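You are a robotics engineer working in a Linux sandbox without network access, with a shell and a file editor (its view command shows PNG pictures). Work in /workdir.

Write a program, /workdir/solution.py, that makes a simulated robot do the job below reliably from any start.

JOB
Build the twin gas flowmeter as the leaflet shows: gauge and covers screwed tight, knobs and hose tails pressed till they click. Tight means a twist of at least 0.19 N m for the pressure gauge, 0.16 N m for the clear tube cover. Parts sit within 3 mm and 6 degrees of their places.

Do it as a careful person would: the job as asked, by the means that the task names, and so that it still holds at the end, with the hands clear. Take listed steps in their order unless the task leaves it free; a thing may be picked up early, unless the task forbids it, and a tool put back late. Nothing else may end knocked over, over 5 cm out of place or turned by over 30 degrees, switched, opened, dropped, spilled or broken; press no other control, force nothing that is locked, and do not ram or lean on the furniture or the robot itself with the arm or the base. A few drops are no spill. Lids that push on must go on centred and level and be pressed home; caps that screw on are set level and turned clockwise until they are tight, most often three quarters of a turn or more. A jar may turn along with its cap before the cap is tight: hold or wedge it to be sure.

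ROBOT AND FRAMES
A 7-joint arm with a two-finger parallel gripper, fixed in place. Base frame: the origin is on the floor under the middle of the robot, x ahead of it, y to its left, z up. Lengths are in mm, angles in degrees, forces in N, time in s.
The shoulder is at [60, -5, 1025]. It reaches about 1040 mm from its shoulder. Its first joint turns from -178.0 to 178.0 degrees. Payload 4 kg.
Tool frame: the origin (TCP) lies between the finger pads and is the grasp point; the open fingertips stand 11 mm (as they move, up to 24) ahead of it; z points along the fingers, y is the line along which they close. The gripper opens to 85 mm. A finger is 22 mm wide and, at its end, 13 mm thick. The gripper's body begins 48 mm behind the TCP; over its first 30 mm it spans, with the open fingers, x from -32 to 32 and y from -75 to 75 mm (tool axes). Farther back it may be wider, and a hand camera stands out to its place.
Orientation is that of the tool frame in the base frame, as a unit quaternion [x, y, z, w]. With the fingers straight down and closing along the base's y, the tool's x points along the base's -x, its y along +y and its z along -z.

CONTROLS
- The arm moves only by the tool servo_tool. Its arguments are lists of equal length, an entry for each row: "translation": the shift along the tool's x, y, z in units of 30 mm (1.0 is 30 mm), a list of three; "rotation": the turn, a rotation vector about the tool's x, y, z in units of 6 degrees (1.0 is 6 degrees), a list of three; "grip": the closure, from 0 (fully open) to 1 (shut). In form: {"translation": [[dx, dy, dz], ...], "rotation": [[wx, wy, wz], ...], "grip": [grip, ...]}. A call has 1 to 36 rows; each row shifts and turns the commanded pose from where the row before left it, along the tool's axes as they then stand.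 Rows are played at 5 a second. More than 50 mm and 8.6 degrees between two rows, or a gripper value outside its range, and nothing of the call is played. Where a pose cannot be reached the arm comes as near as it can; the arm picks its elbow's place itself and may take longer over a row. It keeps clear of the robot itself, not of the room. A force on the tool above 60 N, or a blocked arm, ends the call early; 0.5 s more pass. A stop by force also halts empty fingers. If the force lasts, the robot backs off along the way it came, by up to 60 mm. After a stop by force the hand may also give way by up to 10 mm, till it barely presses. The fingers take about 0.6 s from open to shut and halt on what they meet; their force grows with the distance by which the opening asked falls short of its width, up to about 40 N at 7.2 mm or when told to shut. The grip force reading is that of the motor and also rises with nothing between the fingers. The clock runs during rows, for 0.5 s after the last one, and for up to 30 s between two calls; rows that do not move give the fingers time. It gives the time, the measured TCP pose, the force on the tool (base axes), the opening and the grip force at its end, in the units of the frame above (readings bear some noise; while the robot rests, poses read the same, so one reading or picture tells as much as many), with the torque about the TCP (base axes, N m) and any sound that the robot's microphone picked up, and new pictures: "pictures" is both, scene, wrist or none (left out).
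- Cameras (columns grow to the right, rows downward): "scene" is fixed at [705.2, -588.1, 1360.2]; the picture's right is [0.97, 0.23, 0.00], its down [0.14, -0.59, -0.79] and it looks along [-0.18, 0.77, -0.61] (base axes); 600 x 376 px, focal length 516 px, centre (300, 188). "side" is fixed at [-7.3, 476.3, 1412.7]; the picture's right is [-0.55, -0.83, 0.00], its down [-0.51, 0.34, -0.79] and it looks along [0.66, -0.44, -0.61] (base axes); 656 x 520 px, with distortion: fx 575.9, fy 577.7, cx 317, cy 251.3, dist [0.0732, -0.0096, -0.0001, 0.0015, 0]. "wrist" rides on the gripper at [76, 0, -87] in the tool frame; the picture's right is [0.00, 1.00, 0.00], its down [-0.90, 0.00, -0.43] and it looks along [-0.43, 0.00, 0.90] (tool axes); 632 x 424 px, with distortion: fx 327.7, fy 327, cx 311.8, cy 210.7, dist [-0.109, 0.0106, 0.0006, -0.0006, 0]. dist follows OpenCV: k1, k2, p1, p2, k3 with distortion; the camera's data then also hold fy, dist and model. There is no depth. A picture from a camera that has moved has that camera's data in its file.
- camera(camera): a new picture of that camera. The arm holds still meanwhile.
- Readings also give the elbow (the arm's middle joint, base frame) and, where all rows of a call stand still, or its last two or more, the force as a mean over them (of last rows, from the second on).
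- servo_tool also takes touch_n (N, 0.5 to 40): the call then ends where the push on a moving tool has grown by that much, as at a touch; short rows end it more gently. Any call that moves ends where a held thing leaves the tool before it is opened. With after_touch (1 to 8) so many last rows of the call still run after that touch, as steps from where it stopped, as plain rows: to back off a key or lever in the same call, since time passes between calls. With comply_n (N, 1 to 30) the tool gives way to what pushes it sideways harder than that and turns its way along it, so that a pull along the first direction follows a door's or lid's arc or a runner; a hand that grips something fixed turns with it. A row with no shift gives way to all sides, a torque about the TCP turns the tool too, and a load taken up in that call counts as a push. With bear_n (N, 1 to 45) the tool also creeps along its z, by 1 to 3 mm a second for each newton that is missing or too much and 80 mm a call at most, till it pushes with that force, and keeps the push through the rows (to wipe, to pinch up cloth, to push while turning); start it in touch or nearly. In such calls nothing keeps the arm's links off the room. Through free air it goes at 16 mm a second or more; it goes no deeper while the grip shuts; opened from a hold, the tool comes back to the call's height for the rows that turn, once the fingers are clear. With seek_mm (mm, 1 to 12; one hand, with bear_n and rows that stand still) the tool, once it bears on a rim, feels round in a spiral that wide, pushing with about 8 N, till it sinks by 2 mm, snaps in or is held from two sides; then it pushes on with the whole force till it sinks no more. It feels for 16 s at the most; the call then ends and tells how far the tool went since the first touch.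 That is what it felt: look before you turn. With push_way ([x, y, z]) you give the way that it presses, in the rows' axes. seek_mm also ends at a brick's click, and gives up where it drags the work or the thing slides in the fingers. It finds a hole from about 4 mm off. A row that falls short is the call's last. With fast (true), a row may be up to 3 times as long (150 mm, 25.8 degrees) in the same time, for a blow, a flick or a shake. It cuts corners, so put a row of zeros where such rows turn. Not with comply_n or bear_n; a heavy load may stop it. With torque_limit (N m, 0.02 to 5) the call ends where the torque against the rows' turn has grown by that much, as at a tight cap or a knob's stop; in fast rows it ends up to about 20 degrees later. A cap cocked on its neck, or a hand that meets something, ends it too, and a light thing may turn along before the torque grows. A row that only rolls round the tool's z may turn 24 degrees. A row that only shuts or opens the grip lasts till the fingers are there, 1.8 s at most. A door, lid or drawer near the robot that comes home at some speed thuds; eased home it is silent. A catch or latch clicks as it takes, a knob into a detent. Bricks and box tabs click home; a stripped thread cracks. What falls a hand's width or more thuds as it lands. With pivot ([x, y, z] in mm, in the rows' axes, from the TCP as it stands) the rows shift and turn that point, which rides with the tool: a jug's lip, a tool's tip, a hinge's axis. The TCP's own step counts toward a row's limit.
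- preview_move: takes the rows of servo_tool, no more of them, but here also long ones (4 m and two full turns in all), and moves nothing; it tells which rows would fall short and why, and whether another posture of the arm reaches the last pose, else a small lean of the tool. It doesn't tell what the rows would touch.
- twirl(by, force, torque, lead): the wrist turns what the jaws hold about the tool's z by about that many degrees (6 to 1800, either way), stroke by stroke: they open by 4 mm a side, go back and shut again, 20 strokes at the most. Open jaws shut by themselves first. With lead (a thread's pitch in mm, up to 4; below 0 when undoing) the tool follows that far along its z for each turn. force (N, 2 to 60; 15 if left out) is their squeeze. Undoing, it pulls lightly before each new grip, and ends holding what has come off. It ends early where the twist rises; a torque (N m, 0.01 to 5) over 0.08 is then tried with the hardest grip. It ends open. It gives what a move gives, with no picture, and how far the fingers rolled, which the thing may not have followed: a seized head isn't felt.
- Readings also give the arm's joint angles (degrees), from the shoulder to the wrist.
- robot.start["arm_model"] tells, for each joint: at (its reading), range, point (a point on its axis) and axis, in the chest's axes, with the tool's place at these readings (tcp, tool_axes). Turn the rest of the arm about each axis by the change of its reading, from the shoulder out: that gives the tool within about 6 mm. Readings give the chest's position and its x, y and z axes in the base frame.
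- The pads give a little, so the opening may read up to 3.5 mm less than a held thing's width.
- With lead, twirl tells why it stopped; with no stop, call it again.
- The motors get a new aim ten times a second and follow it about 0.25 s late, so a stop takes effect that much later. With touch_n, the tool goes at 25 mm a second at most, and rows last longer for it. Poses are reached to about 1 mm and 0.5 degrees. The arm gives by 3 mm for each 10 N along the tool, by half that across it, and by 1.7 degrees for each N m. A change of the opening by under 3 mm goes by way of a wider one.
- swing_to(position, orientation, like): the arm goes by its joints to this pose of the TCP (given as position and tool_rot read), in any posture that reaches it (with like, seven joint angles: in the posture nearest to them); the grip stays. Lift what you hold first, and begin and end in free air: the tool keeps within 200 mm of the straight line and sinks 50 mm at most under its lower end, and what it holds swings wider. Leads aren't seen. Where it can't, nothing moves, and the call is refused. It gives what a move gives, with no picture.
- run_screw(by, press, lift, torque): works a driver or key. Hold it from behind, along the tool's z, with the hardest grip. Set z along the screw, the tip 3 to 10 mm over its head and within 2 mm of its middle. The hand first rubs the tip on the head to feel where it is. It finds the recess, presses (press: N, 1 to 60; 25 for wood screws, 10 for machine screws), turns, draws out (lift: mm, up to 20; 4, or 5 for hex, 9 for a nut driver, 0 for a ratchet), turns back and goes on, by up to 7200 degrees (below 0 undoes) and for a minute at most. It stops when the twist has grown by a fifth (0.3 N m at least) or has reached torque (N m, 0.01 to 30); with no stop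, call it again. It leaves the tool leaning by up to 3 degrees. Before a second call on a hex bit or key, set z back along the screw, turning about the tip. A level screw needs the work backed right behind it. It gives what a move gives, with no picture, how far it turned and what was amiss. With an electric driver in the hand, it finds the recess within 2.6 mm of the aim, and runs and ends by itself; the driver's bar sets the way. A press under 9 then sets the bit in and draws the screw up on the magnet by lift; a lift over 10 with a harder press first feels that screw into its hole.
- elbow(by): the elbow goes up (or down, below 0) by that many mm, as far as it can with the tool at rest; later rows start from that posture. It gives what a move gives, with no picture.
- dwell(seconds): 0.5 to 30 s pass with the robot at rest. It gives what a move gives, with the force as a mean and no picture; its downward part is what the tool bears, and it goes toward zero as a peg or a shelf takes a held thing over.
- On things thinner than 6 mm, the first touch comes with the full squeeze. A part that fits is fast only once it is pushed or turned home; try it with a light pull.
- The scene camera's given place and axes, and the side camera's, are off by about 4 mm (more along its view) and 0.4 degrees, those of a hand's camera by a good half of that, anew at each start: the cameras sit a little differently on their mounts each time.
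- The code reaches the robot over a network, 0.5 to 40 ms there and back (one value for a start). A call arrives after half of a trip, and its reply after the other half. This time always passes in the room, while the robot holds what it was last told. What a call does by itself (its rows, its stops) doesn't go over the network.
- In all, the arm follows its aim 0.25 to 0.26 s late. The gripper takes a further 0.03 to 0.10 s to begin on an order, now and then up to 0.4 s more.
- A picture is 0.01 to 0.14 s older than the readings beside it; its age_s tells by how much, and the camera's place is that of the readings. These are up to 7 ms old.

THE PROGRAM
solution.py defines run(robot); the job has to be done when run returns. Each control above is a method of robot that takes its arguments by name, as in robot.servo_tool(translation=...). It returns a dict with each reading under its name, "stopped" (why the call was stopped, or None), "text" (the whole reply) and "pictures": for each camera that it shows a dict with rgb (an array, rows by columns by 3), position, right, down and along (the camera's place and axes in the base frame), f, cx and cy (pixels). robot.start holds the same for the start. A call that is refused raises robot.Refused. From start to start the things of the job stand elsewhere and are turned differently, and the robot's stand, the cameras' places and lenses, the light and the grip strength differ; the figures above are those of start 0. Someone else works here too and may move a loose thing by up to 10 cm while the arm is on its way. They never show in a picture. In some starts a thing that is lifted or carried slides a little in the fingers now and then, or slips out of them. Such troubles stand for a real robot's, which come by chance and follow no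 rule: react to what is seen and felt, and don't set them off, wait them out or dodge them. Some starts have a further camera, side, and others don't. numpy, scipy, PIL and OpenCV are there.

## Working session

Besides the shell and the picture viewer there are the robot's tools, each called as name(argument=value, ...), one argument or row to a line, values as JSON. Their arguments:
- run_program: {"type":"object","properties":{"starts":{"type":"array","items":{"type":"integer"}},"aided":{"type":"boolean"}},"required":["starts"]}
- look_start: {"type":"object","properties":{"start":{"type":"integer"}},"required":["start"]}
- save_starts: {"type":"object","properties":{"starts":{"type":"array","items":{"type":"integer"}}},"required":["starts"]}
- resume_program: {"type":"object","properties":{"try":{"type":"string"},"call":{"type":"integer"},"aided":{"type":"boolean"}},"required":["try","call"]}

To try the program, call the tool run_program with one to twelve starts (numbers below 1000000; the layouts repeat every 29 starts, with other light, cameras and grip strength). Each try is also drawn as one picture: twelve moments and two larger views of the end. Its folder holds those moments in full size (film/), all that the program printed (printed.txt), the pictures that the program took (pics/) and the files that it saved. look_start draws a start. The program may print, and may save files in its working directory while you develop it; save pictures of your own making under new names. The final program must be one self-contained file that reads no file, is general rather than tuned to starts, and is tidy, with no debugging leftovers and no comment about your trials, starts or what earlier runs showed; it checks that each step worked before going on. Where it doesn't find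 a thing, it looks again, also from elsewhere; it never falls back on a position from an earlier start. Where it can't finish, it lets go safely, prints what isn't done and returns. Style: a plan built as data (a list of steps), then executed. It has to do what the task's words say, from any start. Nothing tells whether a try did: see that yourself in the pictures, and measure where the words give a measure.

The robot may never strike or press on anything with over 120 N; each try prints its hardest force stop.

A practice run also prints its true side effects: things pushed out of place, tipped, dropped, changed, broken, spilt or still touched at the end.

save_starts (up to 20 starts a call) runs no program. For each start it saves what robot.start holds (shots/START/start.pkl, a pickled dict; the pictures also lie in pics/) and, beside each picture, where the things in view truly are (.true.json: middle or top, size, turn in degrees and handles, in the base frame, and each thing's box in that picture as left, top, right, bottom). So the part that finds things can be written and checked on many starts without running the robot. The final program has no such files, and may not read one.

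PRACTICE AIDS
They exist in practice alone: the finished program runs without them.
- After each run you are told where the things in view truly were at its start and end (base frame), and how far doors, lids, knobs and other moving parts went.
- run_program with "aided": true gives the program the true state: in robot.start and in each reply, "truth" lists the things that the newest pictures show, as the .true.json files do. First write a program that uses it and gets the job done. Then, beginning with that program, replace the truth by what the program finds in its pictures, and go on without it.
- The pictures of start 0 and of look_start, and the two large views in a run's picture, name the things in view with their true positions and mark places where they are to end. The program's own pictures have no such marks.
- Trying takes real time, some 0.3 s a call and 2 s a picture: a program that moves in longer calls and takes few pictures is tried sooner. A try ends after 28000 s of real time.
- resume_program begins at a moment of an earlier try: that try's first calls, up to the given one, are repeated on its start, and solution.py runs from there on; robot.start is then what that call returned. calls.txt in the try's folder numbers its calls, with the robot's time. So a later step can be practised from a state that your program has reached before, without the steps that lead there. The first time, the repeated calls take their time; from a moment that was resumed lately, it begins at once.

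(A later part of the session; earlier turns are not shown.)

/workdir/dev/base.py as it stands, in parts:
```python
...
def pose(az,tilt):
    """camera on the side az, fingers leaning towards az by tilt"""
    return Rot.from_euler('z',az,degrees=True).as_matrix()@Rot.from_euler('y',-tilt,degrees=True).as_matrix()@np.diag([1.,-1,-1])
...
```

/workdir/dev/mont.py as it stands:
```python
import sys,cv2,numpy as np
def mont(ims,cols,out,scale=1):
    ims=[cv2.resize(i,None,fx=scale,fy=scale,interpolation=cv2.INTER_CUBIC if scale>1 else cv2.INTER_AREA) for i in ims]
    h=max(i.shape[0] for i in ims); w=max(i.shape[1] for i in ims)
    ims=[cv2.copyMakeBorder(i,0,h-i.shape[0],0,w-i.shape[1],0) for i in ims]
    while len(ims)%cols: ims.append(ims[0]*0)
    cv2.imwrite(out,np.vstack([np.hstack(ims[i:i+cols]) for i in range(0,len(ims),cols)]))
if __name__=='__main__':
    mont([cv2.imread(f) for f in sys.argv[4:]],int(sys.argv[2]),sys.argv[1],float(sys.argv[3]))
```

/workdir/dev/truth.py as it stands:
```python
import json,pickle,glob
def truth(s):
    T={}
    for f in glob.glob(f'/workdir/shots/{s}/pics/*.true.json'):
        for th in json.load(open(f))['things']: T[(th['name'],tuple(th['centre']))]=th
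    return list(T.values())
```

View /workdir/v/a.png

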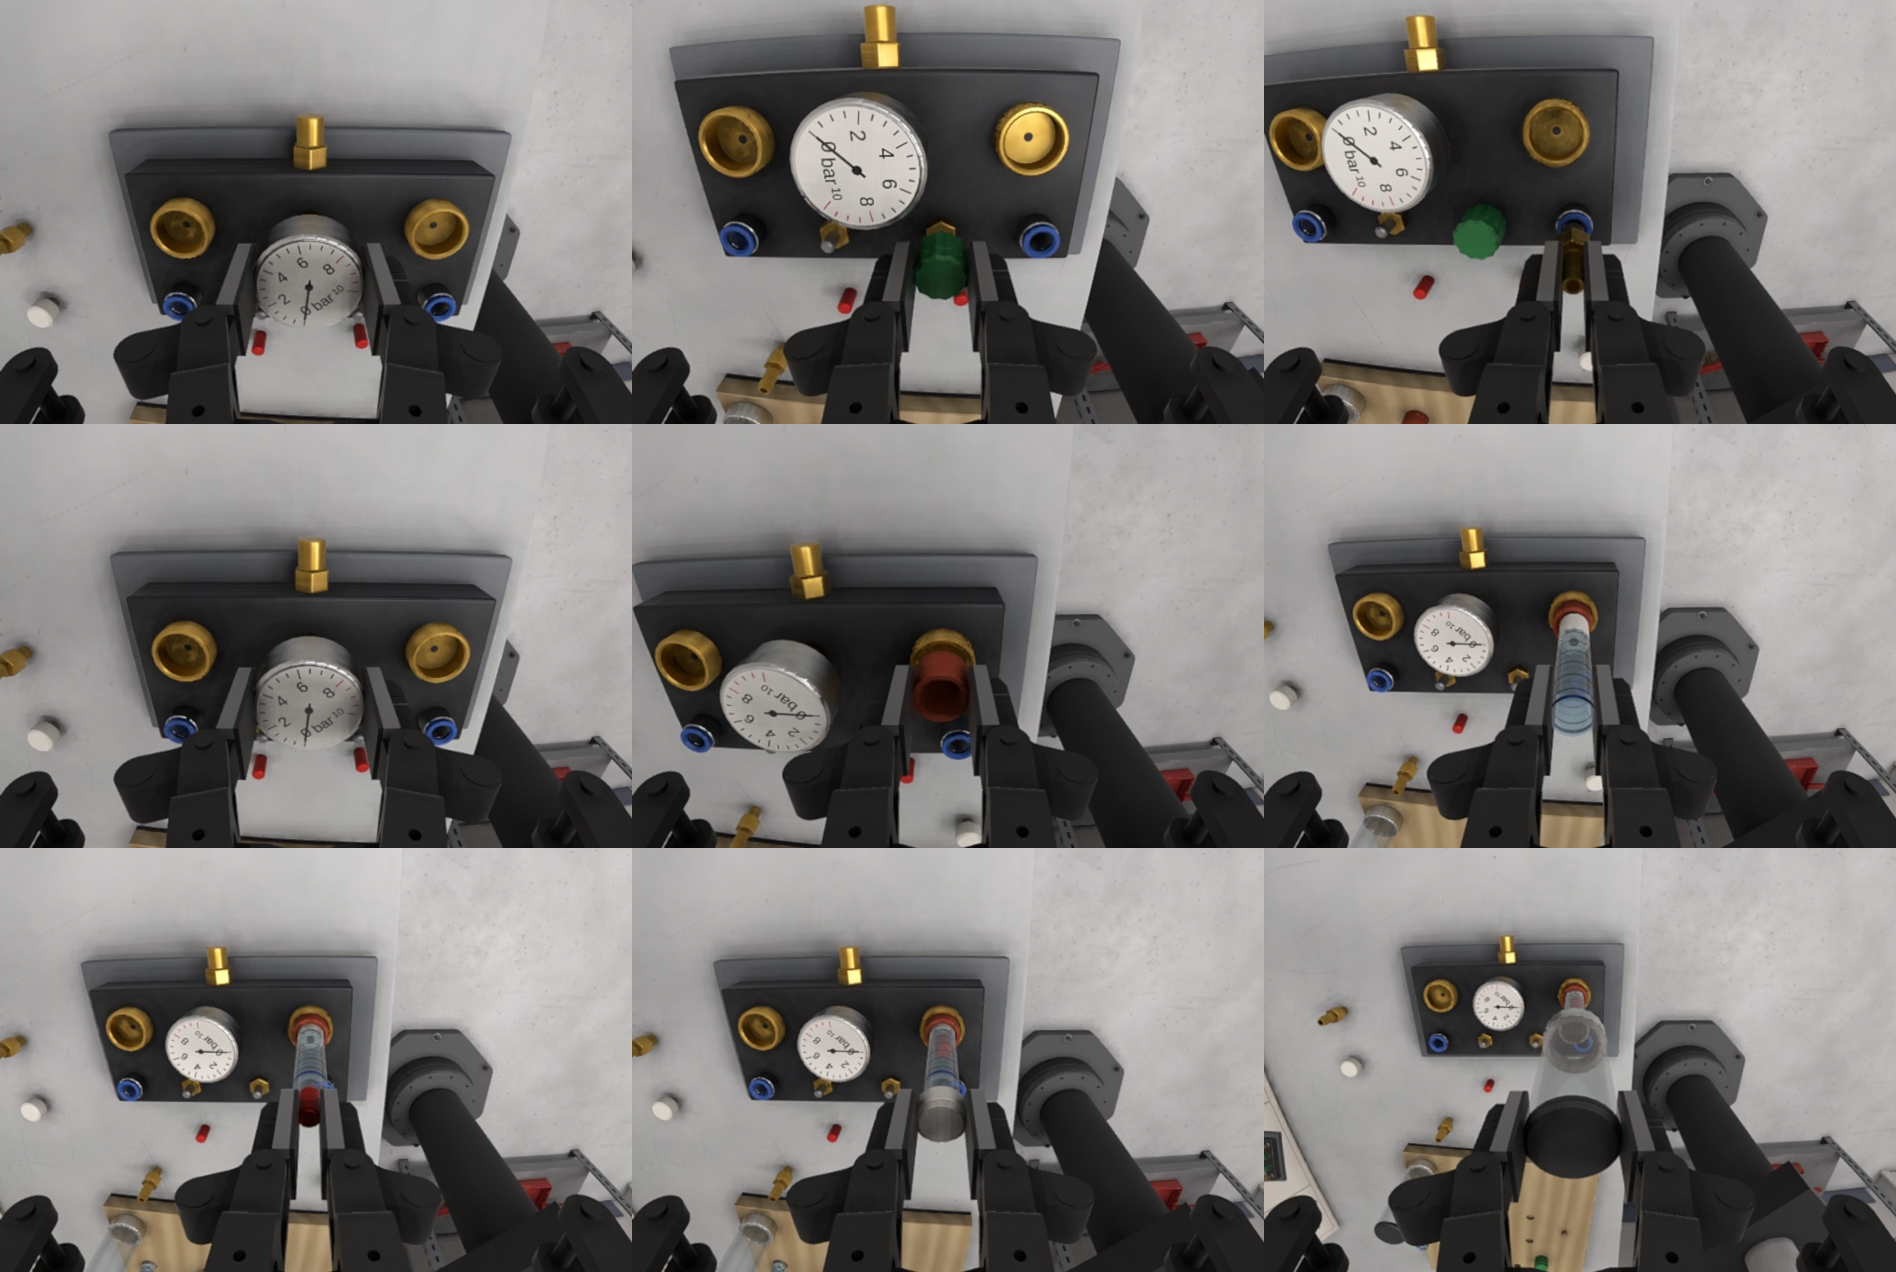

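View /workdir/v/b.png

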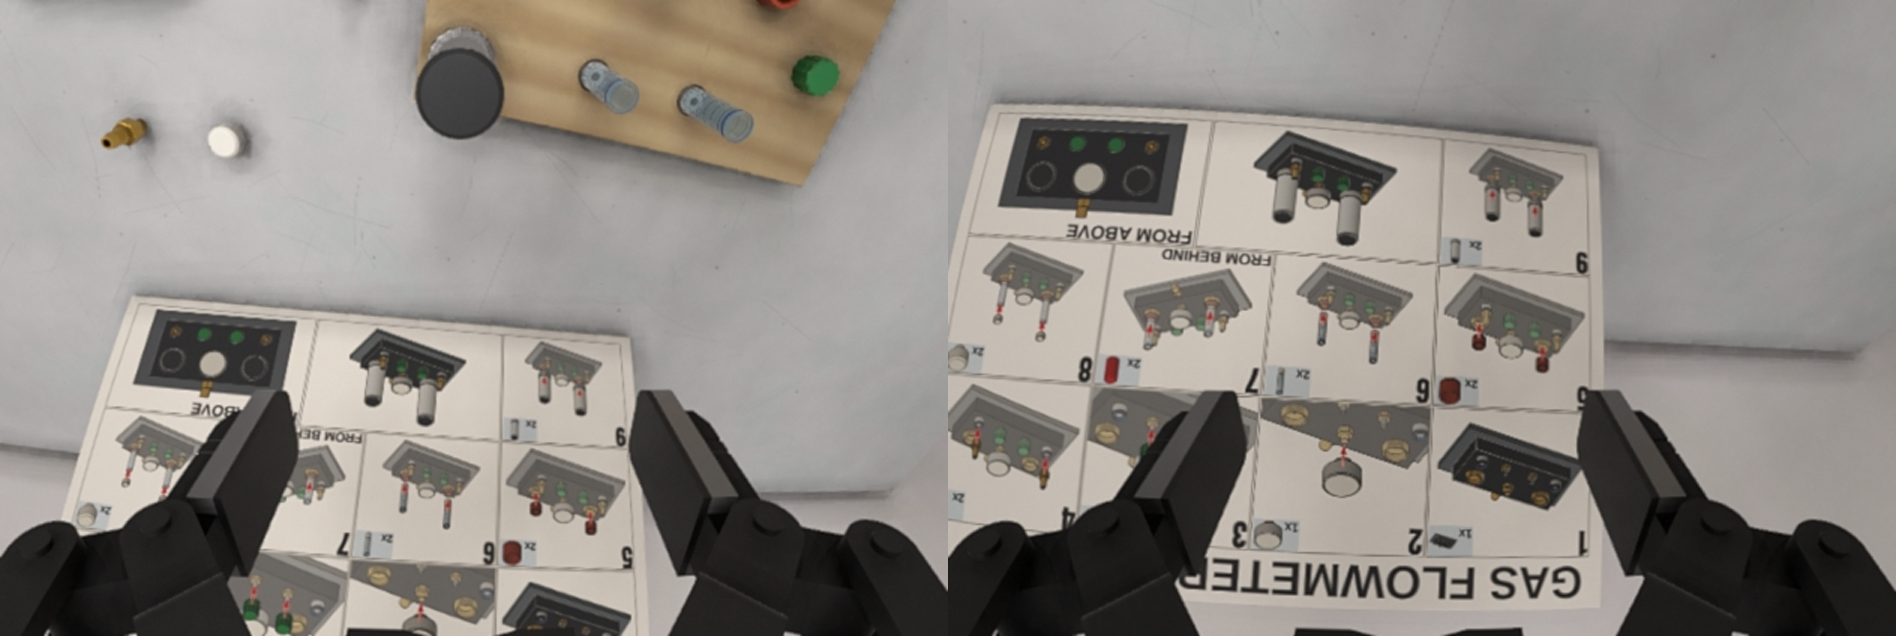

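```bash
cd /workdir && python -c "
import sys,pickle; sys.path.insert(0,'dev')
from mont import *
ims=[]
for s in range(29):
    im=cv2.imread(f'shots/{s}/pics/000_scene.png'); im=cv2.resize(im,(400,250),interpolation=cv2.INTER_AREA); cv2.putText(im,str(s),(5,22),0,.8,(0,255,255),2); ims.append(im)
mont(ims,5,'v/a.png')
"; python - <<'E'
import sys; sys.path.insert(0,'/workdir/dev')
from truth import *; import numpy as np
for s in range(29):
    T=truth(s); b=[t for t in T if t['name']=='gas block'][0]; tu=[t for t in T if 'scale' in t['name']]; g=[t for t in T if 'gauge' in t['name']]
    st=pickle.load(open(f'/workdir/shots/{s}/start.pkl','rb'))
    P=np.array([t['centre'] for t in T])
    print(s,len(T),b['centre'][:2],b['yaw'],'tubeyaw',tu[0]['yaw'],[t['centre'][:2] for t in tu],'start',st['position'],'chest',st['chest position'], st['pictures']['scene']['rgb'].shape)
E
```

```text
0 16 [676.0, -46.0] -136.0 tubeyaw -51.0 [[524.0, 318.0], [565.0, 268.0]] start [450.5, -92.6, 1076.1] chest [-0.1, -0.0, 1024.9] (376, 600, 3)
1 16 [815.0, 25.0] -149.0 tubeyaw -49.0 [[609.0, 450.0], [652.0, 402.0]] start [437.0, 25.3, 1071.5] chest [-0.1, 0.1, 1024.6] (376, 600, 3)
2 16 [595.0, 153.0] -131.0 tubeyaw -44.0 [[538.0, 474.0], [584.0, 429.0]] start [497.1, -108.0, 1006.1] chest [0.0, -0.0, 1024.8] (376, 600, 3)
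3 16 [745.0, 166.0] -41.0 tubeyaw -45.0 [[551.0, 484.0], [597.0, 439.0]] start [450.4, 92.5, 1093.9] chest [0.1, -0.2, 1024.8] (376, 600, 3)
4 16 [656.0, 30.0] -30.0 tubeyaw -45.0 [[516.0, 448.0], [561.0, 403.0]] start [512.3, -181.3, 1036.2] chest [0.1, 0.1, 1024.8] (376, 600, 3)
5 16 [708.0, 44.0] 3.0 tubeyaw -45.0 [[551.0, 342.0], [597.0, 297.0]] start [438.8, -138.1, 1078.3] chest [-0.2, -0.0, 1024.7] (376, 600, 3)
6 16 [718.0, 37.0] -176.0 tubeyaw -44.0 [[554.0, 392.0], [600.0, 348.0]] start [401.7, 288.7, 1074.6] chest [-0.0, 0.1, 1024.8] (376, 600, 3)
7 16 [827.0, 148.0] 16.0 tubeyaw -45.0 [[551.0, 484.0], [597.0, 439.0]] start [452.4, 82.1, 1043.0] chest [0.0, 0.1, 1024.8] (376, 600, 3)
8 16 [650.0, 44.0] -122.0 tubeyaw -48.0 [[453.0, 446.0], [496.0, 399.0]] start [420.3, 186.9, 1057.0] chest [-0.0, -0.0, 1024.7] (376, 600, 3)
9 16 [808.0, 169.0] -116.0 tubeyaw -47.0 [[599.0, 445.0], [642.0, 398.0]] start [459.5, -26.3, 1085.5] chest [-0.0, 0.2, 1024.8] (376, 600, 3)
10 16 [742.0, 99.0] -132.0 tubeyaw -41.0 [[538.0, 415.0], [586.0, 373.0]] start [430.5, 161.7, 1076.4] chest [-0.1, -0.1, 1024.7] (376, 600, 3)
11 16 [660.0, 61.0] 9.0 tubeyaw -45.0 [[453.0, 461.0], [499.0, 416.0]] start [441.2, 317.3, 1066.1] chest [0.1, 0.2, 1024.8] (376, 600, 3)
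12 16 [736.0, -71.0] -68.0 tubeyaw -42.0 [[559.0, 303.0], [606.0, 260.0]] start [428.0, 167.7, 1095.5] chest [-0.2, -0.0, 1024.8] (376, 600, 3)
13 16 [782.0, 125.0] -40.0 tubeyaw -45.0 [[552.0, 413.0], [597.0, 368.0]] start [411.0, 203.6, 1101.2] chest [-0.1, -0.0, 1024.8] (376, 600, 3)
14 16 [701.0, 30.0] 57.0 tubeyaw -45.0 [[551.0, 342.0], [597.0, 297.0]] start [352.6, 294.7, 1075.4] chest [-0.1, 0.2, 1024.7] (376, 600, 3)
15 16 [698.0, 126.0] 113.0 tubeyaw -46.0 [[547.0, 483.0], [592.0, 437.0]] start [448.3, -20.2, 1072.5] chest [-0.2, -0.0, 1024.6] (376, 600, 3)
16 16 [828.0, -27.0] 118.0 tubeyaw -43.0 [[549.0, 335.0], [596.0, 292.0]] start [505.3, -23.9, 1041.3] chest [-0.1, 0.1, 1024.8] (376, 600, 3)
17 16 [719.0, 77.0] -178.0 tubeyaw -45.0 [[445.0, 481.0], [490.0, 436.0]] start [407.5, 100.3, 1101.4] chest [-0.0, -0.1, 1024.8] (376, 600, 3)
18 16 [746.0, 115.0] 8.0 tubeyaw -45.0 [[622.0, 413.0], [667.0, 368.0]] start [541.3, 46.7, 1000.7] chest [0.4, -0.1, 1024.7] (376, 600, 3)
19 16 [730.0, 42.0] -119.0 tubeyaw -45.0 [[587.0, 378.0], [632.0, 332.0]] start [442.8, 294.7, 1064.9] chest [0.1, -0.2, 1024.9] (376, 600, 3)
20 16 [670.0, 121.0] -176.0 tubeyaw -45.0 [[481.0, 413.0], [526.0, 368.0]] start [490.9, -25.8, 1035.7] chest [0.1, 0.0, 1024.7] (376, 600, 3)
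21 16 [714.0, -4.0] 156.0 tubeyaw -44.0 [[495.0, 390.0], [541.0, 346.0]] start [434.2, -150.7, 1057.5] chest [0.1, -0.0, 1024.7] (376, 600, 3)
22 16 [709.0, -30.0] -5.0 tubeyaw -45.0 [[516.0, 378.0], [561.0, 332.0]] start [309.1, 340.5, 1072.8] chest [-0.0, 0.0, 1024.7] (376, 600, 3)
23 16 [676.0, 153.0] -45.0 tubeyaw -45.0 [[516.0, 448.0], [561.0, 403.0]] start [359.4, 307.2, 1066.5] chest [-0.1, -0.1, 1024.7] (376, 600, 3)
24 16 [765.0, 41.0] -6.0 tubeyaw -45.0 [[530.0, 380.0], [575.0, 335.0]] start [445.1, 114.0, 1074.3] chest [-0.0, 0.1, 1024.8] (376, 600, 3)
25 16 [892.0, 50.0] 170.0 tubeyaw -48.0 [[622.0, 334.0], [664.0, 286.0]] start [511.0, -185.7, 1025.0] chest [-0.0, -0.0, 1025.0] (376, 600, 3)
26 16 [693.0, 41.0] 76.0 tubeyaw -41.0 [[478.0, 429.0], [526.0, 388.0]] start [328.3, 304.9, 1013.1] chest [-0.0, -0.2, 1024.7] (376, 600, 3)
27 16 [738.0, 115.0] -46.0 tubeyaw -45.0 [[622.0, 413.0], [667.0, 368.0]] start [344.3, 304.9, 1011.4] chest [0.0, 0.1, 1024.8] (376, 600, 3)
28 16 [641.0, 44.0] 156.0 tubeyaw -45.0 [[481.0, 413.0], [526.0, 368.0]] start [477.1, 129.4, 1051.3] chest [0.2, 0.1, 1024.9] (376, 600, 3)
```

View /workdir/v/a.png

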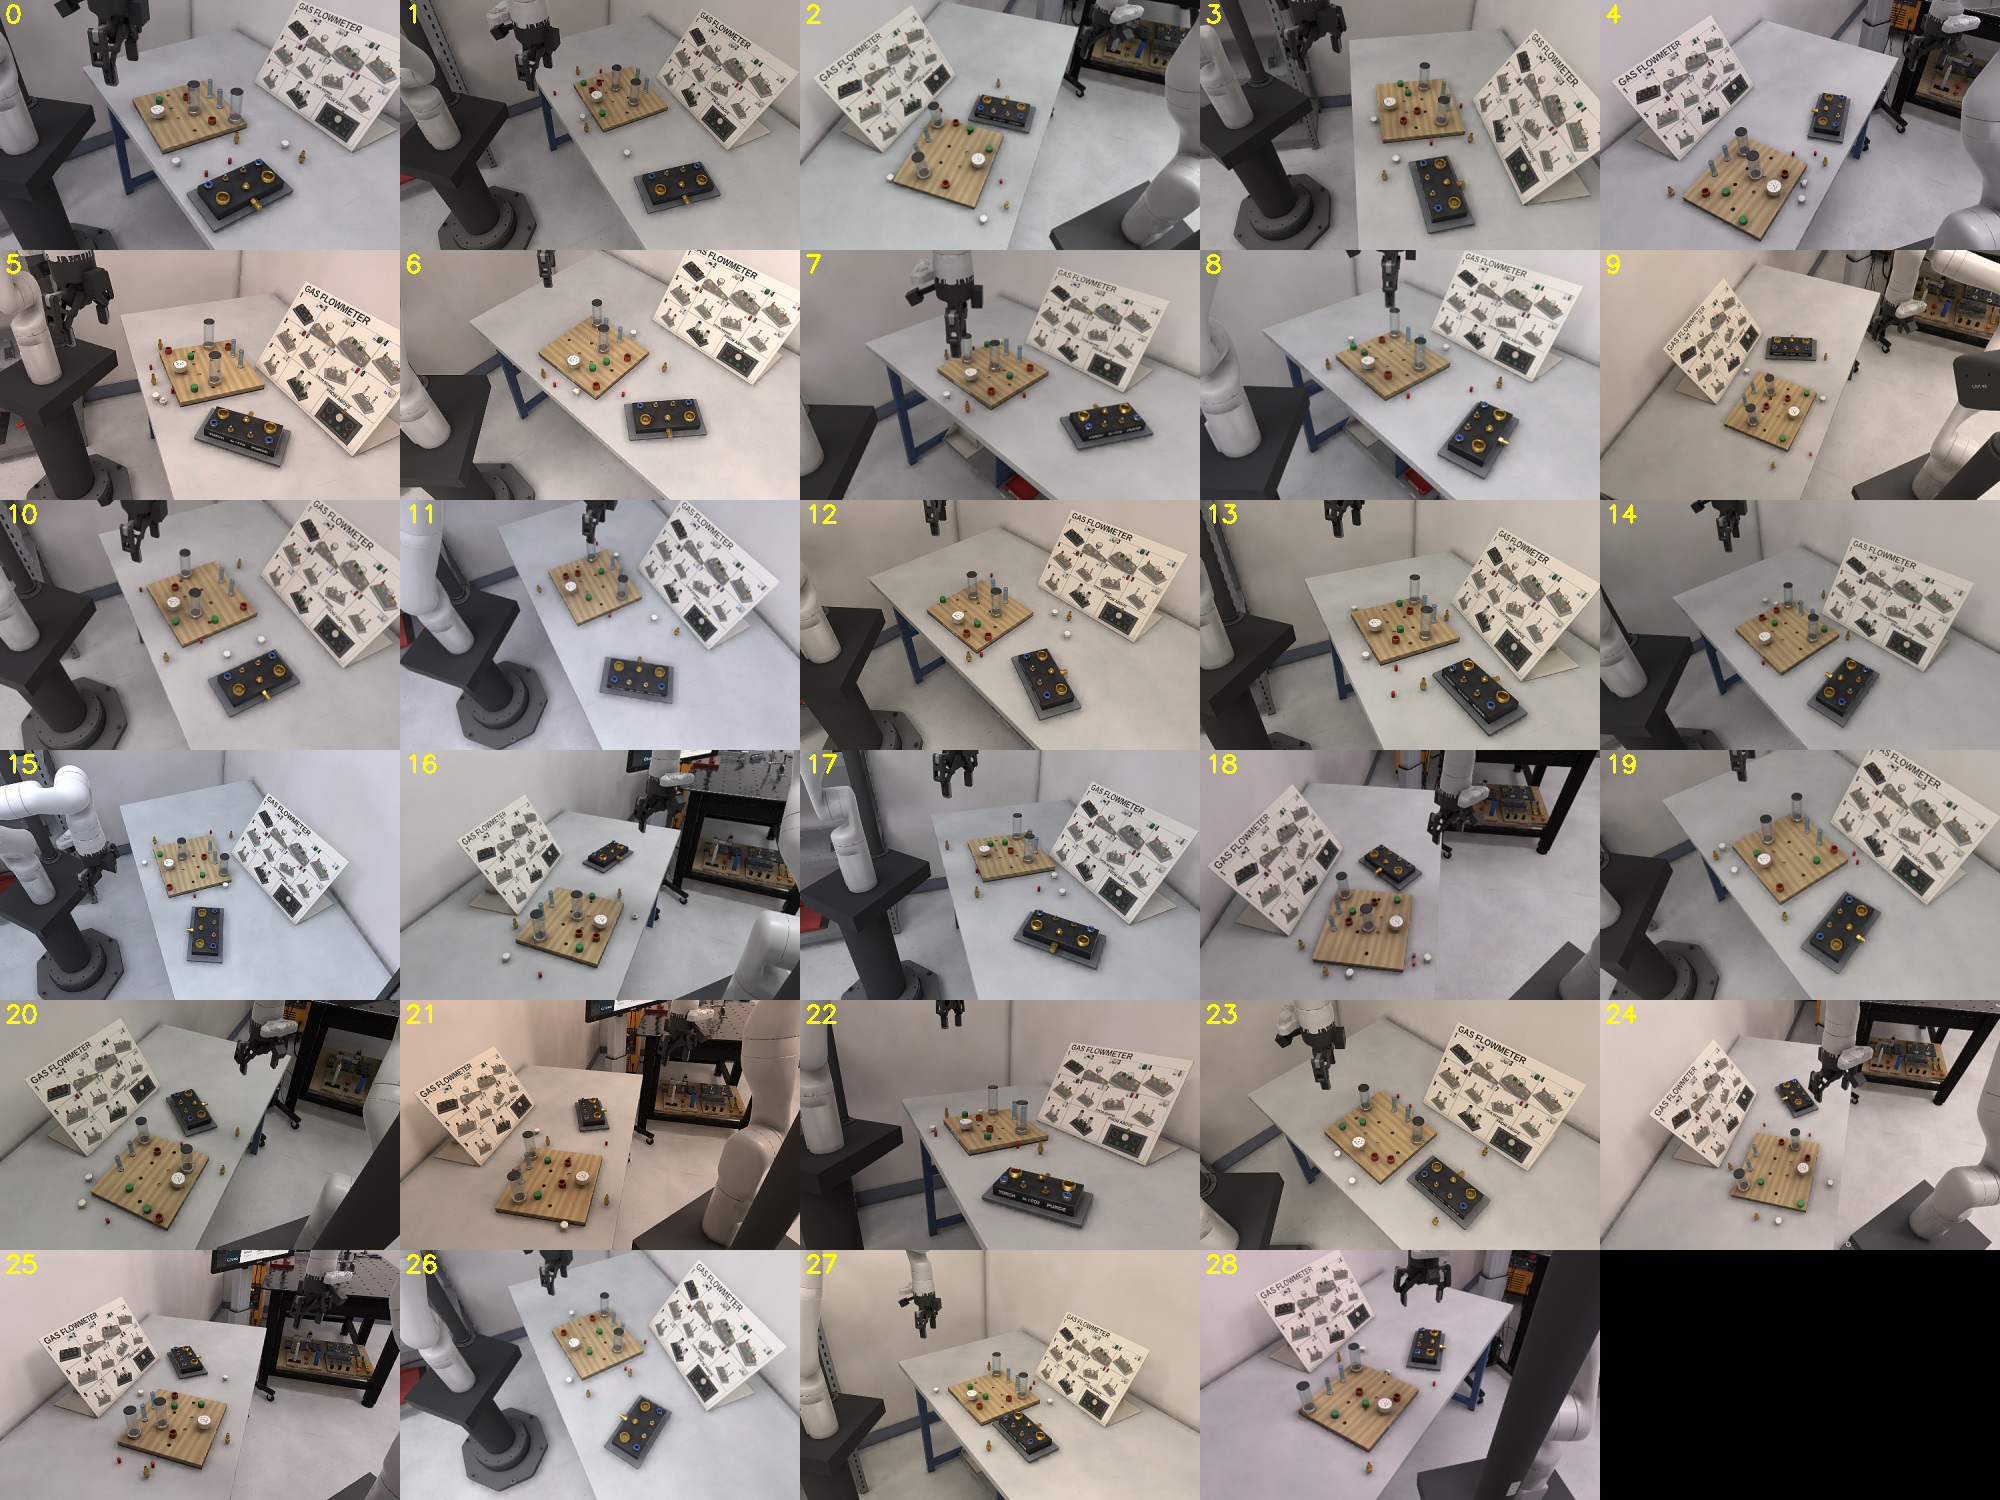

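```bash
mkdir -p /workdir/dev/src && cd /workdir/dev && cat > src/a_head.py <<'E'
"""Builds the twin gas flowmeter from its loose parts, by hand camera and touch.

Lengths are in mm, angles in degrees, forces in N and torques in N m.
"""
from dataclasses import dataclass, field
from functools import cached_property, lru_cache
from itertools import combinations, product

import cv2
import numpy as np
from scipy import ndimage
from scipy.optimize import least_squares
from scipy.spatial.transform import Rotation

UP = np.array([0.0, 0.0, 1.0])


class Setback(Exception):
    """Something did not work out; the step may be tried again."""


E
cat > src/b_geom.py <<'E'
# ---------------------------------------------------------------- geometry

def sin(angle):
    return np.sin(np.radians(angle))


def cos(angle):
    return np.cos(np.radians(angle))


def norm(v):
    return np.linalg.norm(v, axis=-1)


def unit(v):
    return v / np.maximum(norm(v), 1e-9)[..., None]


def bearing(v):
    return np.degrees(np.arctan2(v[..., 1], v[..., 0]))


def heading(azimuth, elevation=0.0):
    return np.array([cos(azimuth) * cos(elevation), sin(azimuth) * cos(elevation), sin(elevation)])


def turn(axes, *angles):
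    return Rotation.from_euler(axes, angles if len(angles) > 1 else angles[0], degrees=True).as_matrix()


def spin(vector):
    return Rotation.from_rotvec(vector, degrees=True).as_matrix()


def spin_of(matrix):
    return Rotation.from_matrix(matrix).as_rotvec(degrees=True)


def attitude(azimuth, tilt):
    """Tool axes with the camera on the side `azimuth` and the fingers leaning that way by `tilt`."""
    return turn("ZY", azimuth, -tilt) @ np.diag([1.0, -1.0, -1.0])


@dataclass(frozen=True, eq=False)
class Pose:
    p: np.ndarray
    R: np.ndarray

    def shifted(self, by):
        return Pose(self.p + by, self.R)

    def raised(self, by):
        return self.shifted(by * UP)

    def turned(self, angle, centre):
        """This pose after a turn about the vertical through `centre`."""
        about = turn("z", angle)
        return Pose(centre + about @ (self.p - centre), about @ self.R)

    def to_world(self, points):
        return np.asarray(points) @ self.R.T + self.p

    def to_local(self, points):
        return (np.asarray(points) - self.p) @ self.R


# ---------------------------------------------------------------- the robot's build

SHOULDER = np.array([60.0, 0.0, 1025.0])
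UPPER_ARM, FOREARM, HAND_LENGTH = 420.8, 314.4, 309.5
REACH = 722.0
FULL_GAP = 85.0
PAD_HALF_WIDTH, PAD_LENGTH = 11.0, 37.0
CAMERA_AT = np.array([76.0, 0.0, -87.0])
CAMERA_AXES = np.array([[0.0, 1.0, 0.0], [-0.9022, 0.0, -0.4312], [-0.4312, 0.0, 0.9022]]).T
FLANGE = np.diag([-1.0, -1.0, 1.0])


def wrist_of(pose):
    return pose.p - HAND_LENGTH * pose.R[:, 2] - SHOULDER


def joints_for(pose):
    """Joint angles for a pose, with the elbow straight up."""
    wrist = wrist_of(pose)
    bend = (wrist @ wrist - UPPER_ARM ** 2 - FOREARM ** 2) / (2 * UPPER_ARM * FOREARM)
    q4 = np.degrees(np.arccos(np.clip(bend, -1, 1)))
    q2 = np.degrees(np.arctan2(norm(wrist[:2]), wrist[2])
                    - np.arctan2(FOREARM * sin(q4), UPPER_ARM + FOREARM * cos(q4)))
    q1 = bearing(wrist)
    m = turn("ZY", q1, q2 + q4).T @ pose.R @ FLANGE
    q5, q6, q7 = np.degrees([-np.arctan2(m[1, 2], m[0, 2]), np.arccos(np.clip(m[2, 2], -1, 1)),
                             -np.arctan2(m[2, 1], -m[2, 0])])
    return np.array([q1, q2, 0.0, q4, q5, q6, q7])


def pose_for(q):
    forearm = turn("ZY", q[0], q[1] + q[3])
    R = forearm @ turn("ZYZ", -q[4], q[5], -q[6]) @ FLANGE
    upper = turn("ZY", q[0], q[1])[:, 2]
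    return Pose(SHOULDER + UPPER_ARM * upper + FOREARM * forearm[:, 2] + HAND_LENGTH * R[:, 2], R)


def ease(pose):
    """Roughly how many degrees a pose is from the arm's limits and its straight wrist."""
    q = joints_for(pose)
    return min((REACH - norm(wrist_of(pose))) / 2, 138 - q[3], 140 - abs(q[4]), q[5] - 16, 110 - q[5],
               160 - abs(q[6]))


def within_reach(pose):
    """The pose, drawn in towards the shoulder if the arm is too short for it."""
    wrist = wrist_of(pose)
    excess = norm(wrist[:2]) - np.sqrt(max((REACH + 3) ** 2 - wrist[2] ** 2, 0.0))
    return pose.shifted(-max(excess, 0.0) * heading(bearing(wrist)))


def fingertip(gap):
    """How far the fingertips stand ahead of the TCP."""
    return np.sqrt(57.0 ** 2 - (gap / 2 - 6.3) ** 2) - 33.0


def box_surface(low, high, spacing):
    lines = [np.linspace(a, b, int(np.ceil((b - a) / spacing)) + 1) for a, b in zip(low, high)]
    grid = np.stack(np.meshgrid(*lines), -1).reshape(-1, 3)
    return grid[(np.isclose(grid, low) | np.isclose(grid, high)).any(1)]


def finger_boxes(gap):
    """Corners of the boxes round one finger and its links, on the +y side."""
    tip, inner = fingertip(gap), gap / 2
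    return [((-PAD_HALF_WIDTH, inner, tip - 38), (PAD_HALF_WIDTH, inner + 13, tip)),
            ((-20, inner, tip - 62), (20, inner + 31, tip - 38)),
            ((-16, 45, -100), (16, 76, -25))]


@lru_cache(None)
def hand_points(gap):
    """Points on the hand's surface, in the tool frame."""
    finger = np.vstack([box_surface(*box, step) for box, step in zip(finger_boxes(gap), (5, 9, 13))])
    body = [((-32, -45, -78), (32, 45, -48)), ((-42, -42, -310), (42, 42, -78)),
            ((-57, -22, -125), (-35, 22, -70)), ((35, -28, -125), (100, 28, -75)),
            ((35, -46, -175), (82, 46, -115))]
    return np.vstack([finger, finger * [1, -1, 1]] + [box_surface(*box, 18) for box in body])


E
cat > collect1.py <<'E'
import sys; sys.path.insert(0,'/workdir/dev')
exec(open('/workdir/dev/src/a_head.py').read()+open('/workdir/dev/src/b_geom.py').read())
import pickle
def camera_pose(at,az,tilt):
    R=attitude(az,tilt); return Pose(np.array(at)-R@CAMERA_AT,R)
def run(robot):
    log=[]
    def take(o): return Pose(np.array(o['position']),Rotation.from_quat(o['tool_rot']).as_matrix())
    def swing(P):
        return robot.swing_to(position=P.p.tolist(),orientation=Rotation.from_matrix(P.R).as_quat().tolist(),like=joints_for(P).tolist())
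    def go(o,P):
        A=take(o); qa,qb=joints_for(A),joints_for(P); n=int(np.ceil(max(norm(A.p-P.p)/35,abs(qa-qb).max()/7)))
        W=[A]+[pose_for(qa+(qb-qa)*(i+1)/n) for i in range(n)]
        T=[(a.to_local(b.p)/30).tolist() for a,b in zip(W,W[1:])]+[[0,0,0]]; Q=[(spin_of(a.R.T@b.R)/6).tolist() for a,b in zip(W,W[1:])]+[[0,0,0]]
        return robot.servo_tool(translation=T,rotation=Q,grip=[0]*len(T))
    o=None
    for ring,(r,side,azs) in enumerate(((560,90,(-15,1,17,33,49,65,81)),(720,-90,(70,56,42,28,14,0,-14)))):
        for az in azs:
            P=camera_pose([*(SHOULDER+r*heading(az))[:2],1170],az+side,15)
            o=swing(P) if o is None else go(o,P)
            c=robot.camera(camera='wrist'); d=dict(c['pictures']['wrist']); A=take(o)
            d.update(p=A.p,R=A.R,gap=o['finger_gap'],truth=c.get('truth'),name='survey%d'%ring,q=o['joint angles'],err=A.p-P.p); log.append(d)
    pickle.dump(log,open('log.pkl','wb'))
E
cp collect1.py ../solution.py; cd /workdir; python - <<'E'
exec(open('solution.py').read())
for r,side,azs in ((560,90,(-15,81)),(720,-90,(70,-14))):
    for az in azs:
        P=camera_pose([*(SHOULDER+r*heading(az))[:2],1170],az+side,15); q=joints_for(P); print(P.p.round(),q.round(),ease(P),abs(pose_for(q).p-P.p).max(),abs(pose_for(q).R-P.R).max())
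print(len(hand_points(30)))
E
```

```text
[ 588. -194. 1066.] [-28.  38.   0.  50. -15.  95. 102.] 14.843640623145745 2.2737367544323206e-13 2.220446049250313e-16
[ 198.  545. 1066.] [ 68.  38.   0.  50. -15.  95. 102.] 14.843640623145731 1.9895196601282805e-13 3.3306690738754696e-16
[ 258.  694. 1066.] [ 80.  65.   0.   0.  17. 117. -93.] -42.52485740882264 64.22296707076396 2.687702541742249e-16
[ 771. -125. 1066.] [ -4.  65.   0.   0.  17. 117. -93.] -42.5248574088227 65.01723638741282 3.3306690738754696e-16
1332
```

```bash
cd /workdir/dev && python - <<'E'
s=open('collect1.py').read()
s=s.replace("for ring,(r,side,azs) in enumerate(((560,90,(-15,1,17,33,49,65,81)),(720,-90,(70,56,42,28,14,0,-14)))):","for ring,(r,side,tilt,azs) in enumerate(((560,90,15,(-15,1,17,33,49,65,81)),(700,0,28,(60,38,16,-6)))):").replace("az+side,15)","az+side,tilt)")
open('collect1.py','w').write(s)
exec(s)
P=camera_pose([*(SHOULDER+700*heading(0))[:2],1170],0,28); print(P.p,joints_for(P),ease(P))
E
cp collect1.py ../solution.py
```

```text
[ 733.74000891    0.         1057.50372065] [ 0.         31.30847707  0.         68.53481217 -0.         52.15671077
 -0.        ] 36.156710768544876
```

run_program(
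  starts=[4,5,7,16,18,25],
  aided=true,
)

```text
start 4: the program ran to its end; ended at 35 s after 22 calls; force stops 0; side effects: none; picture: runs/011_start4/film.png
truly, at the start (base frame, mm): gas block middle [656.0, 30.0, 768.0], turned -30.0 degrees; rubber seal cup middle [455.0, 479.0, 769.0], turned -21.0 degrees; scale tube middle [516.0, 448.0, 784.0], turned -45.0 degrees; red float middle [513.0, 132.0, 749.0], turned -46.0 degrees; white tube stopper middle [366.0, 224.0, 750.0], turned 133.0 degrees; rubber seal cup middle [450.0, 250.0, 769.0], turned -121.0 degrees; scale tube middle [561.0, 403.0, 784.0], turned -45.0 degrees; red float middle [532.0, 200.0, 749.0], turned -19.0 degrees; white tube stopper middle [418.0, 202.0, 750.0], turned -38.0 degrees; pressure gauge middle [407.0, 293.0, 776.0], turned -45.0 degrees; clear tube cover middle [475.0, 332.0, 811.0], turned -6.0 degrees; green valve knob middle [342.0, 394.0, 769.0], turned 53.0 degrees; brass hose tail middle [466.0, 116.0, 760.0], turned 102.0 degrees; clear tube cover middle [572.0, 347.0, 811.0], turned 26.0 degrees; green valve knob middle [441.0, 424.0, 769.0], turned -108.0 degrees; brass hose tail middle [495.0, 574.0, 760.0], turned 160.0 degrees
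truly, at the end (base frame, mm): gas block middle [656.0, 30.0, 768.0], turned -30.0 degrees; rubber seal cup middle [455.0, 479.0, 769.0], turned -21.0 degrees; scale tube middle [516.0, 448.0, 784.0], turned -45.0 degrees; red float middle [513.0, 132.0, 749.0], turned -46.0 degrees; white tube stopper middle [366.0, 224.0, 750.0], turned 133.0 degrees; rubber seal cup middle [450.0, 250.0, 769.0], turned -121.0 degrees; scale tube middle [561.0, 403.0, 784.0], turned -45.0 degrees; red float middle [532.0, 200.0, 749.0], turned -19.0 degrees; white tube stopper middle [418.0, 202.0, 750.0], turned -38.0 degrees; pressure gauge middle [407.0, 293.0, 776.0], turned -45.0 degrees; clear tube cover middle [475.0, 332.0, 811.0], turned -6.0 degrees; green valve knob middle [342.0, 394.0, 769.0], turned 53.0 degrees; brass hose tail middle [466.0, 116.0, 760.0], turned 102.0 degrees; clear tube cover middle [572.0, 347.0, 811.0], turned 26.0 degrees; green valve knob middle [441.0, 424.0, 769.0], turned -108.0 degrees; brass hose tail middle [495.0, 574.0, 760.0], turned 160.0 degrees

start 5: the program ran to its end; ended at 35 s after 22 calls; force stops 0; side effects: none; picture: runs/011_start5/film.png
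truly, at the start (base frame, mm): gas block middle [708.0, 44.0, 768.0], turned 3.0 degrees; rubber seal cup middle [521.0, 376.0, 769.0], turned 14.0 degrees; scale tube middle [551.0, 342.0, 784.0], turned -45.0 degrees; red float middle [335.0, 180.0, 749.0], turned 167.0 degrees; white tube stopper middle [458.0, 58.0, 750.0], turned 104.0 degrees; rubber seal cup middle [351.0, 264.0, 769.0], turned -174.0 degrees; scale tube middle [597.0, 297.0, 784.0], turned -45.0 degrees; red float middle [458.0, 109.0, 749.0], turned 44.0 degrees; white tube stopper middle [430.0, 64.0, 750.0], turned -18.0 degrees; pressure gauge middle [442.0, 187.0, 776.0], turned -45.0 degrees; clear tube cover middle [457.0, 356.0, 811.0], turned -153.0 degrees; green valve knob middle [434.0, 269.0, 769.0], turned -166.0 degrees; brass hose tail middle [388.0, 117.0, 760.0], turned 88.0 degrees; clear tube cover middle [558.0, 187.0, 811.0], turned 147.0 degrees; green valve knob middle [522.0, 129.0, 769.0], turned 81.0 degrees; brass hose tail middle [298.0, 296.0, 760.0], turned -48.0 degrees
truly, at the end (base frame, mm): gas block middle [708.0, 44.0, 768.0], turned 3.0 degrees; rubber seal cup middle [521.0, 376.0, 769.0], turned 14.0 degrees; scale tube middle [551.0, 342.0, 784.0], turned -45.0 degrees; red float middle [335.0, 180.0, 749.0], turned 167.0 degrees; white tube stopper middle [458.0, 58.0, 750.0], turned 104.0 degrees; rubber seal cup middle [351.0, 264.0, 769.0], turned -174.0 degrees; scale tube middle [597.0, 297.0, 784.0], turned -45.0 degrees; red float middle [458.0, 109.0, 749.0], turned 44.0 degrees; white tube stopper middle [430.0, 64.0, 750.0], turned -18.0 degrees; pressure gauge middle [442.0, 187.0, 776.0], turned -45.0 degrees; clear tube cover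 middle [457.0, 356.0, 811.0], turned -153.0 degrees; green valve knob middle [434.0, 269.0, 769.0], turned -166.0 degrees; brass hose tail middle [388.0, 117.0, 760.0], turned 88.0 degrees; clear tube cover middle [558.0, 187.0, 811.0], turned 147.0 degrees; green valve knob middle [522.0, 129.0, 769.0], turned 81.0 degrees; brass hose tail middle [298.0, 296.0, 760.0], turned -48.0 degrees

start 7: the program ran to its end; ended at 25 s after 22 calls; force stops 0; side effects: none; picture: runs/011_start7/film.png
truly, at the start (base frame, mm): gas block middle [827.0, 148.0, 768.0], turned 16.0 degrees; rubber seal cup middle [631.0, 390.0, 769.0], turned -57.0 degrees; scale tube middle [551.0, 484.0, 784.0], turned -45.0 degrees; red float middle [429.0, 542.0, 749.0], turned 126.0 degrees; white tube stopper middle [525.0, 592.0, 750.0], turned -48.0 degrees; rubber seal cup middle [509.0, 260.0, 769.0], turned -79.0 degrees; scale tube middle [597.0, 439.0, 784.0], turned -45.0 degrees; red float middle [610.0, 270.0, 749.0], turned 103.0 degrees; white tube stopper middle [373.0, 260.0, 750.0], turned 66.0 degrees; pressure gauge middle [442.0, 329.0, 776.0], turned -45.0 degrees; clear tube cover middle [420.0, 436.0, 811.0], turned 17.0 degrees; green valve knob middle [479.0, 540.0, 769.0], turned -58.0 degrees; brass hose tail middle [444.0, 198.0, 760.0], turned 73.0 degrees; clear tube cover middle [514.0, 394.0, 811.0], turned 178.0 degrees; green valve knob middle [564.0, 345.0, 769.0], turned 64.0 degrees; brass hose tail middle [340.0, 477.0, 760.0], turned -140.0 degrees
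truly, at the end (base frame, mm): gas block middle [827.0, 148.0, 768.0], turned 16.0 degrees; rubber seal cup middle [631.0, 390.0, 769.0], turned -57.0 degrees; scale tube middle [551.0, 484.0, 784.0], turned -45.0 degrees; red float middle [429.0, 542.0, 749.0], turned 126.0 degrees; white tube stopper middle [525.0, 592.0, 750.0], turned -48.0 degrees; rubber seal cup middle [509.0, 260.0, 769.0], turned -79.0 degrees; scale tube middle [597.0, 439.0, 784.0], turned -45.0 degrees; red float middle [610.0, 270.0, 749.0], turned 103.0 degrees; white tube stopper middle [373.0, 260.0, 750.0], turned 66.0 degrees; pressure gauge middle [442.0, 329.0, 776.0], turned -45.0 degrees; clear tube cover middle [420.0, 436.0, 811.0], turned 17.0 degrees; green valve knob middle [479.0, 540.0, 769.0], turned -58.0 degrees; brass hose tail middle [444.0, 198.0, 760.0], turned 73.0 degrees; clear tube cover middle [514.0, 394.0, 811.0], turned 178.0 degrees; green valve knob middle [564.0, 345.0, 769.0], turned 64.0 degrees; brass hose tail middle [340.0, 477.0, 760.0], turned -140.0 degrees

start 16: the program ran to its end; ended at 27 s after 22 calls; force stops 0; side effects: none; picture: runs/011_start16/film.png
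truly, at the start (base frame, mm): gas block middle [828.0, -27.0, 768.0], turned 118.0 degrees; rubber seal cup middle [401.0, 209.0, 769.0], turned -43.0 degrees; scale tube middle [549.0, 335.0, 784.0], turned -43.0 degrees; red float middle [354.0, 388.0, 749.0], turned 148.0 degrees; white tube stopper middle [445.0, 463.0, 750.0], turned 97.0 degrees; rubber seal cup middle [435.0, 250.0, 769.0], turned 59.0 degrees; scale tube middle [596.0, 292.0, 784.0], turned -43.0 degrees; red float middle [582.0, 364.0, 749.0], turned 1.0 degrees; white tube stopper middle [455.0, 49.0, 750.0], turned -46.0 degrees; pressure gauge middle [446.0, 176.0, 776.0], turned -43.0 degrees; clear tube cover middle [469.0, 359.0, 811.0], turned -128.0 degrees; green valve knob middle [384.0, 267.0, 769.0], turned -87.0 degrees; brass hose tail middle [559.0, 420.0, 760.0], turned 35.0 degrees; clear tube cover middle [508.0, 229.0, 811.0], turned -50.0 degrees; green valve knob middle [585.0, 150.0, 769.0], turned 149.0 degrees; brass hose tail middle [571.0, 50.0, 760.0], turned -38.0 degrees
truly, at the end (base frame, mm): gas block middle [828.0, -27.0, 768.0], turned 118.0 degrees; rubber seal cup middle [401.0, 209.0, 769.0], turned -43.0 degrees; scale tube middle [549.0, 335.0, 784.0], turned -43.0 degrees; red float middle [354.0, 388.0, 749.0], turned 148.0 degrees; white tube stopper middle [445.0, 463.0, 750.0], turned 97.0 degrees; rubber seal cup middle [435.0, 250.0, 769.0], turned 59.0 degrees; scale tube middle [596.0, 292.0, 784.0], turned -43.0 degrees; white tube stopper middle [455.0, 49.0, 750.0], turned -46.0 degrees; pressure gauge middle [446.0, 176.0, 776.0], turned -43.0 degrees; clear tube cover middle [469.0, 359.0, 811.0], turned -128.0 degrees; green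 valve knob middle [384.0, 267.0, 769.0], turned -87.0 degrees; brass hose tail middle [559.0, 420.0, 760.0], turned 35.0 degrees; clear tube cover middle [508.0, 229.0, 811.0], turned -50.0 degrees; green valve knob middle [585.0, 150.0, 769.0], turned 149.0 degrees; brass hose tail middle [571.0, 50.0, 760.0], turned -38.0 degrees

start 18: the program ran to its end; ended at 25 s after 22 calls; force stops 0; side effects: none; picture: runs/011_start18/film.png
truly, at the start (base frame, mm): gas block middle [746.0, 115.0, 768.0], turned 8.0 degrees; rubber seal cup middle [612.0, 365.0, 769.0], turned -37.0 degrees; scale tube middle [622.0, 413.0, 784.0], turned -45.0 degrees; red float middle [390.0, 289.0, 749.0], turned 166.0 degrees; white tube stopper middle [475.0, 447.0, 750.0], turned 150.0 degrees; rubber seal cup middle [626.0, 260.0, 769.0], turned 95.0 degrees; scale tube middle [667.0, 368.0, 784.0], turned -45.0 degrees; red float middle [409.0, 273.0, 749.0], turned -49.0 degrees; white tube stopper middle [378.0, 248.0, 750.0], turned 31.0 degrees; pressure gauge middle [513.0, 258.0, 776.0], turned -45.0 degrees; clear tube cover middle [560.0, 327.0, 811.0], turned 26.0 degrees; green valve knob middle [588.0, 195.0, 769.0], turned 173.0 degrees; brass hose tail middle [635.0, 514.0, 760.0], turned -174.0 degrees; clear tube cover middle [713.0, 318.0, 811.0], turned -45.0 degrees; green valve knob middle [640.0, 335.0, 769.0], turned 63.0 degrees; brass hose tail middle [517.0, 498.0, 760.0], turned -66.0 degrees
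truly, at the end (base frame, mm): gas block middle [746.0, 115.0, 768.0], turned 8.0 degrees; rubber seal cup middle [612.0, 365.0, 769.0], turned -37.0 degrees; scale tube middle [622.0, 413.0, 784.0], turned -45.0 degrees; red float middle [390.0, 289.0, 749.0], turned 166.0 degrees; white tube stopper middle [475.0, 447.0, 750.0], turned 150.0 degrees; rubber seal cup middle [626.0, 260.0, 769.0], turned 95.0 degrees; scale tube middle [667.0, 368.0, 784.0], turned -45.0 degrees; red float middle [409.0, 273.0, 749.0], turned -49.0 degrees; white tube stopper middle [378.0, 248.0, 750.0], turned 31.0 degrees; pressure gauge middle [513.0, 258.0, 776.0], turned -45.0 degrees; clear tube cover middle [560.0, 327.0, 811.0], turned 26.0 degrees; green valve knob middle [588.0, 195.0, 769.0], turned 173.0 degrees; brass hose tail middle [635.0, 514.0, 760.0], turned -174.0 degrees; clear tube cover middle [713.0, 318.0, 811.0], turned -45.0 degrees; green valve knob middle [640.0, 335.0, 769.0], turned 63.0 degrees; brass hose tail middle [517.0, 498.0, 760.0], turned -66.0 degrees

start 25: the program ran to its end; ended at 35 s after 22 calls; force stops 0; side effects: none; picture: runs/011_start25/film.png
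truly, at the start (base frame, mm): gas block middle [892.0, 50.0, 768.0], turned 170.0 degrees; rubber seal cup middle [516.0, 283.0, 769.0], turned 136.0 degrees; scale tube middle [622.0, 334.0, 784.0], turned -48.0 degrees; red float middle [515.0, 446.0, 749.0], turned 142.0 degrees; white tube stopper middle [776.0, 297.0, 750.0], turned -171.0 degrees; rubber seal cup middle [679.0, 204.0, 769.0], turned -129.0 degrees; scale tube middle [664.0, 286.0, 784.0], turned -48.0 degrees; red float middle [457.0, 371.0, 749.0], turned 62.0 degrees; white tube stopper middle [709.0, -27.0, 750.0], turned -51.0 degrees; pressure gauge middle [504.0, 185.0, 776.0], turned -48.0 degrees; clear tube cover middle [574.0, 382.0, 811.0], turned -48.0 degrees; green valve knob middle [632.0, 226.0, 769.0], turned -116.0 degrees; brass hose tail middle [435.0, 395.0, 760.0], turned 6.0 degrees; clear tube cover middle [570.0, 296.0, 811.0], turned 52.0 degrees; green valve knob middle [595.0, 145.0, 769.0], turned -103.0 degrees; brass hose tail middle [430.0, 147.0, 760.0], turned -6.0 degrees
truly, at the end (base frame, mm): gas block middle [892.0, 50.0, 768.0], turned 170.0 degrees; rubber seal cup middle [516.0, 283.0, 769.0], turned 136.0 degrees; scale tube middle [622.0, 334.0, 784.0], turned -48.0 degrees; red float middle [515.0, 446.0, 749.0], turned 142.0 degrees; white tube stopper middle [776.0, 297.0, 750.0], turned -171.0 degrees; rubber seal cup middle [679.0, 204.0, 769.0], turned -129.0 degrees; scale tube middle [664.0, 286.0, 784.0], turned -48.0 degrees; red float middle [457.0, 371.0, 749.0], turned 62.0 degrees; white tube stopper middle [709.0, -27.0, 750.0], turned -51.0 degrees; pressure gauge middle [504.0, 185.0, 776.0], turned -48.0 degrees; clear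 tube cover middle [574.0, 382.0, 811.0], turned -48.0 degrees; green valve knob middle [632.0, 226.0, 769.0], turned -116.0 degrees; brass hose tail middle [435.0, 395.0, 760.0], turned 6.0 degrees; clear tube cover middle [570.0, 296.0, 811.0], turned 52.0 degrees; green valve knob middle [595.0, 145.0, 769.0], turned -103.0 degrees; brass hose tail middle [430.0, 147.0, 760.0], turned -6.0 degrees
```

```bash
ls /workdir/runs
```

```text
002_start1
004_start0
005_start0
006_start0
007_start6
008_start0
009_start0
010_start0
011_start16
011_start18
011_start25
011_start4
011_start5
011_start7
```

```bash
cd /workdir && python -c "
import sys,pickle; sys.path.insert(0,'dev')
from mont import *
L=pickle.load(open('runs/011_start5/log.pkl','rb'))
print([d['err'].round(1) for d in L],[d['q'] for d in L])
mont([d['rgb'][...,::-1] for d in L],3,'v/a.png')
"
```

```text
[array([-0.1, -0.4,  0.1]), array([ 1.3, -1. , -2. ]), array([ 0.3, -0.4, -0.6]), array([-1.1,  2.1,  3.2]), array([-1.4, -0.3, -1.2]), array([ 1.5, -2. ,  1.2]), array([-0.1,  1.1, -1.2]), array([0.5, 0.5, 0.5]), array([1.2, 1.9, 0.2]), array([-0.3, -1.6, -0.5]), array([-5.2,  0.9,  0.7])] [[-29.3, 38.6, -2.4, 49.3, -13.2, 95.5, 101.7], [-15.1, 38.9, -7.0, 49.4, -10.2, 94.7, 100.0], [-0.1, 38.4, -9.3, 50.3, -8.8, 93.8, 99.3], [14.3, 39.2, -14.0, 48.8, -6.1, 94.9, 97.2], [28.2, 39.5, -18.4, 49.7, -3.4, 94.0, 96.2], [43.1, 39.6, -20.6, 49.5, -1.9, 94.0, 95.1], [57.9, 40.5, -24.9, 49.2, 1.0, 93.9, 93.8], [62.6, 31.5, 5.1, 68.0, -4.1, 52.9, 2.5], [44.1, 31.5, 11.1, 68.5, -8.7, 52.4, 5.6], [25.4, 31.5, 17.7, 69.3, -13.9, 52.9, 9.4], [6.6, 31.1, 22.3, 70.5, -16.3, 52.8, 10.4]]
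```

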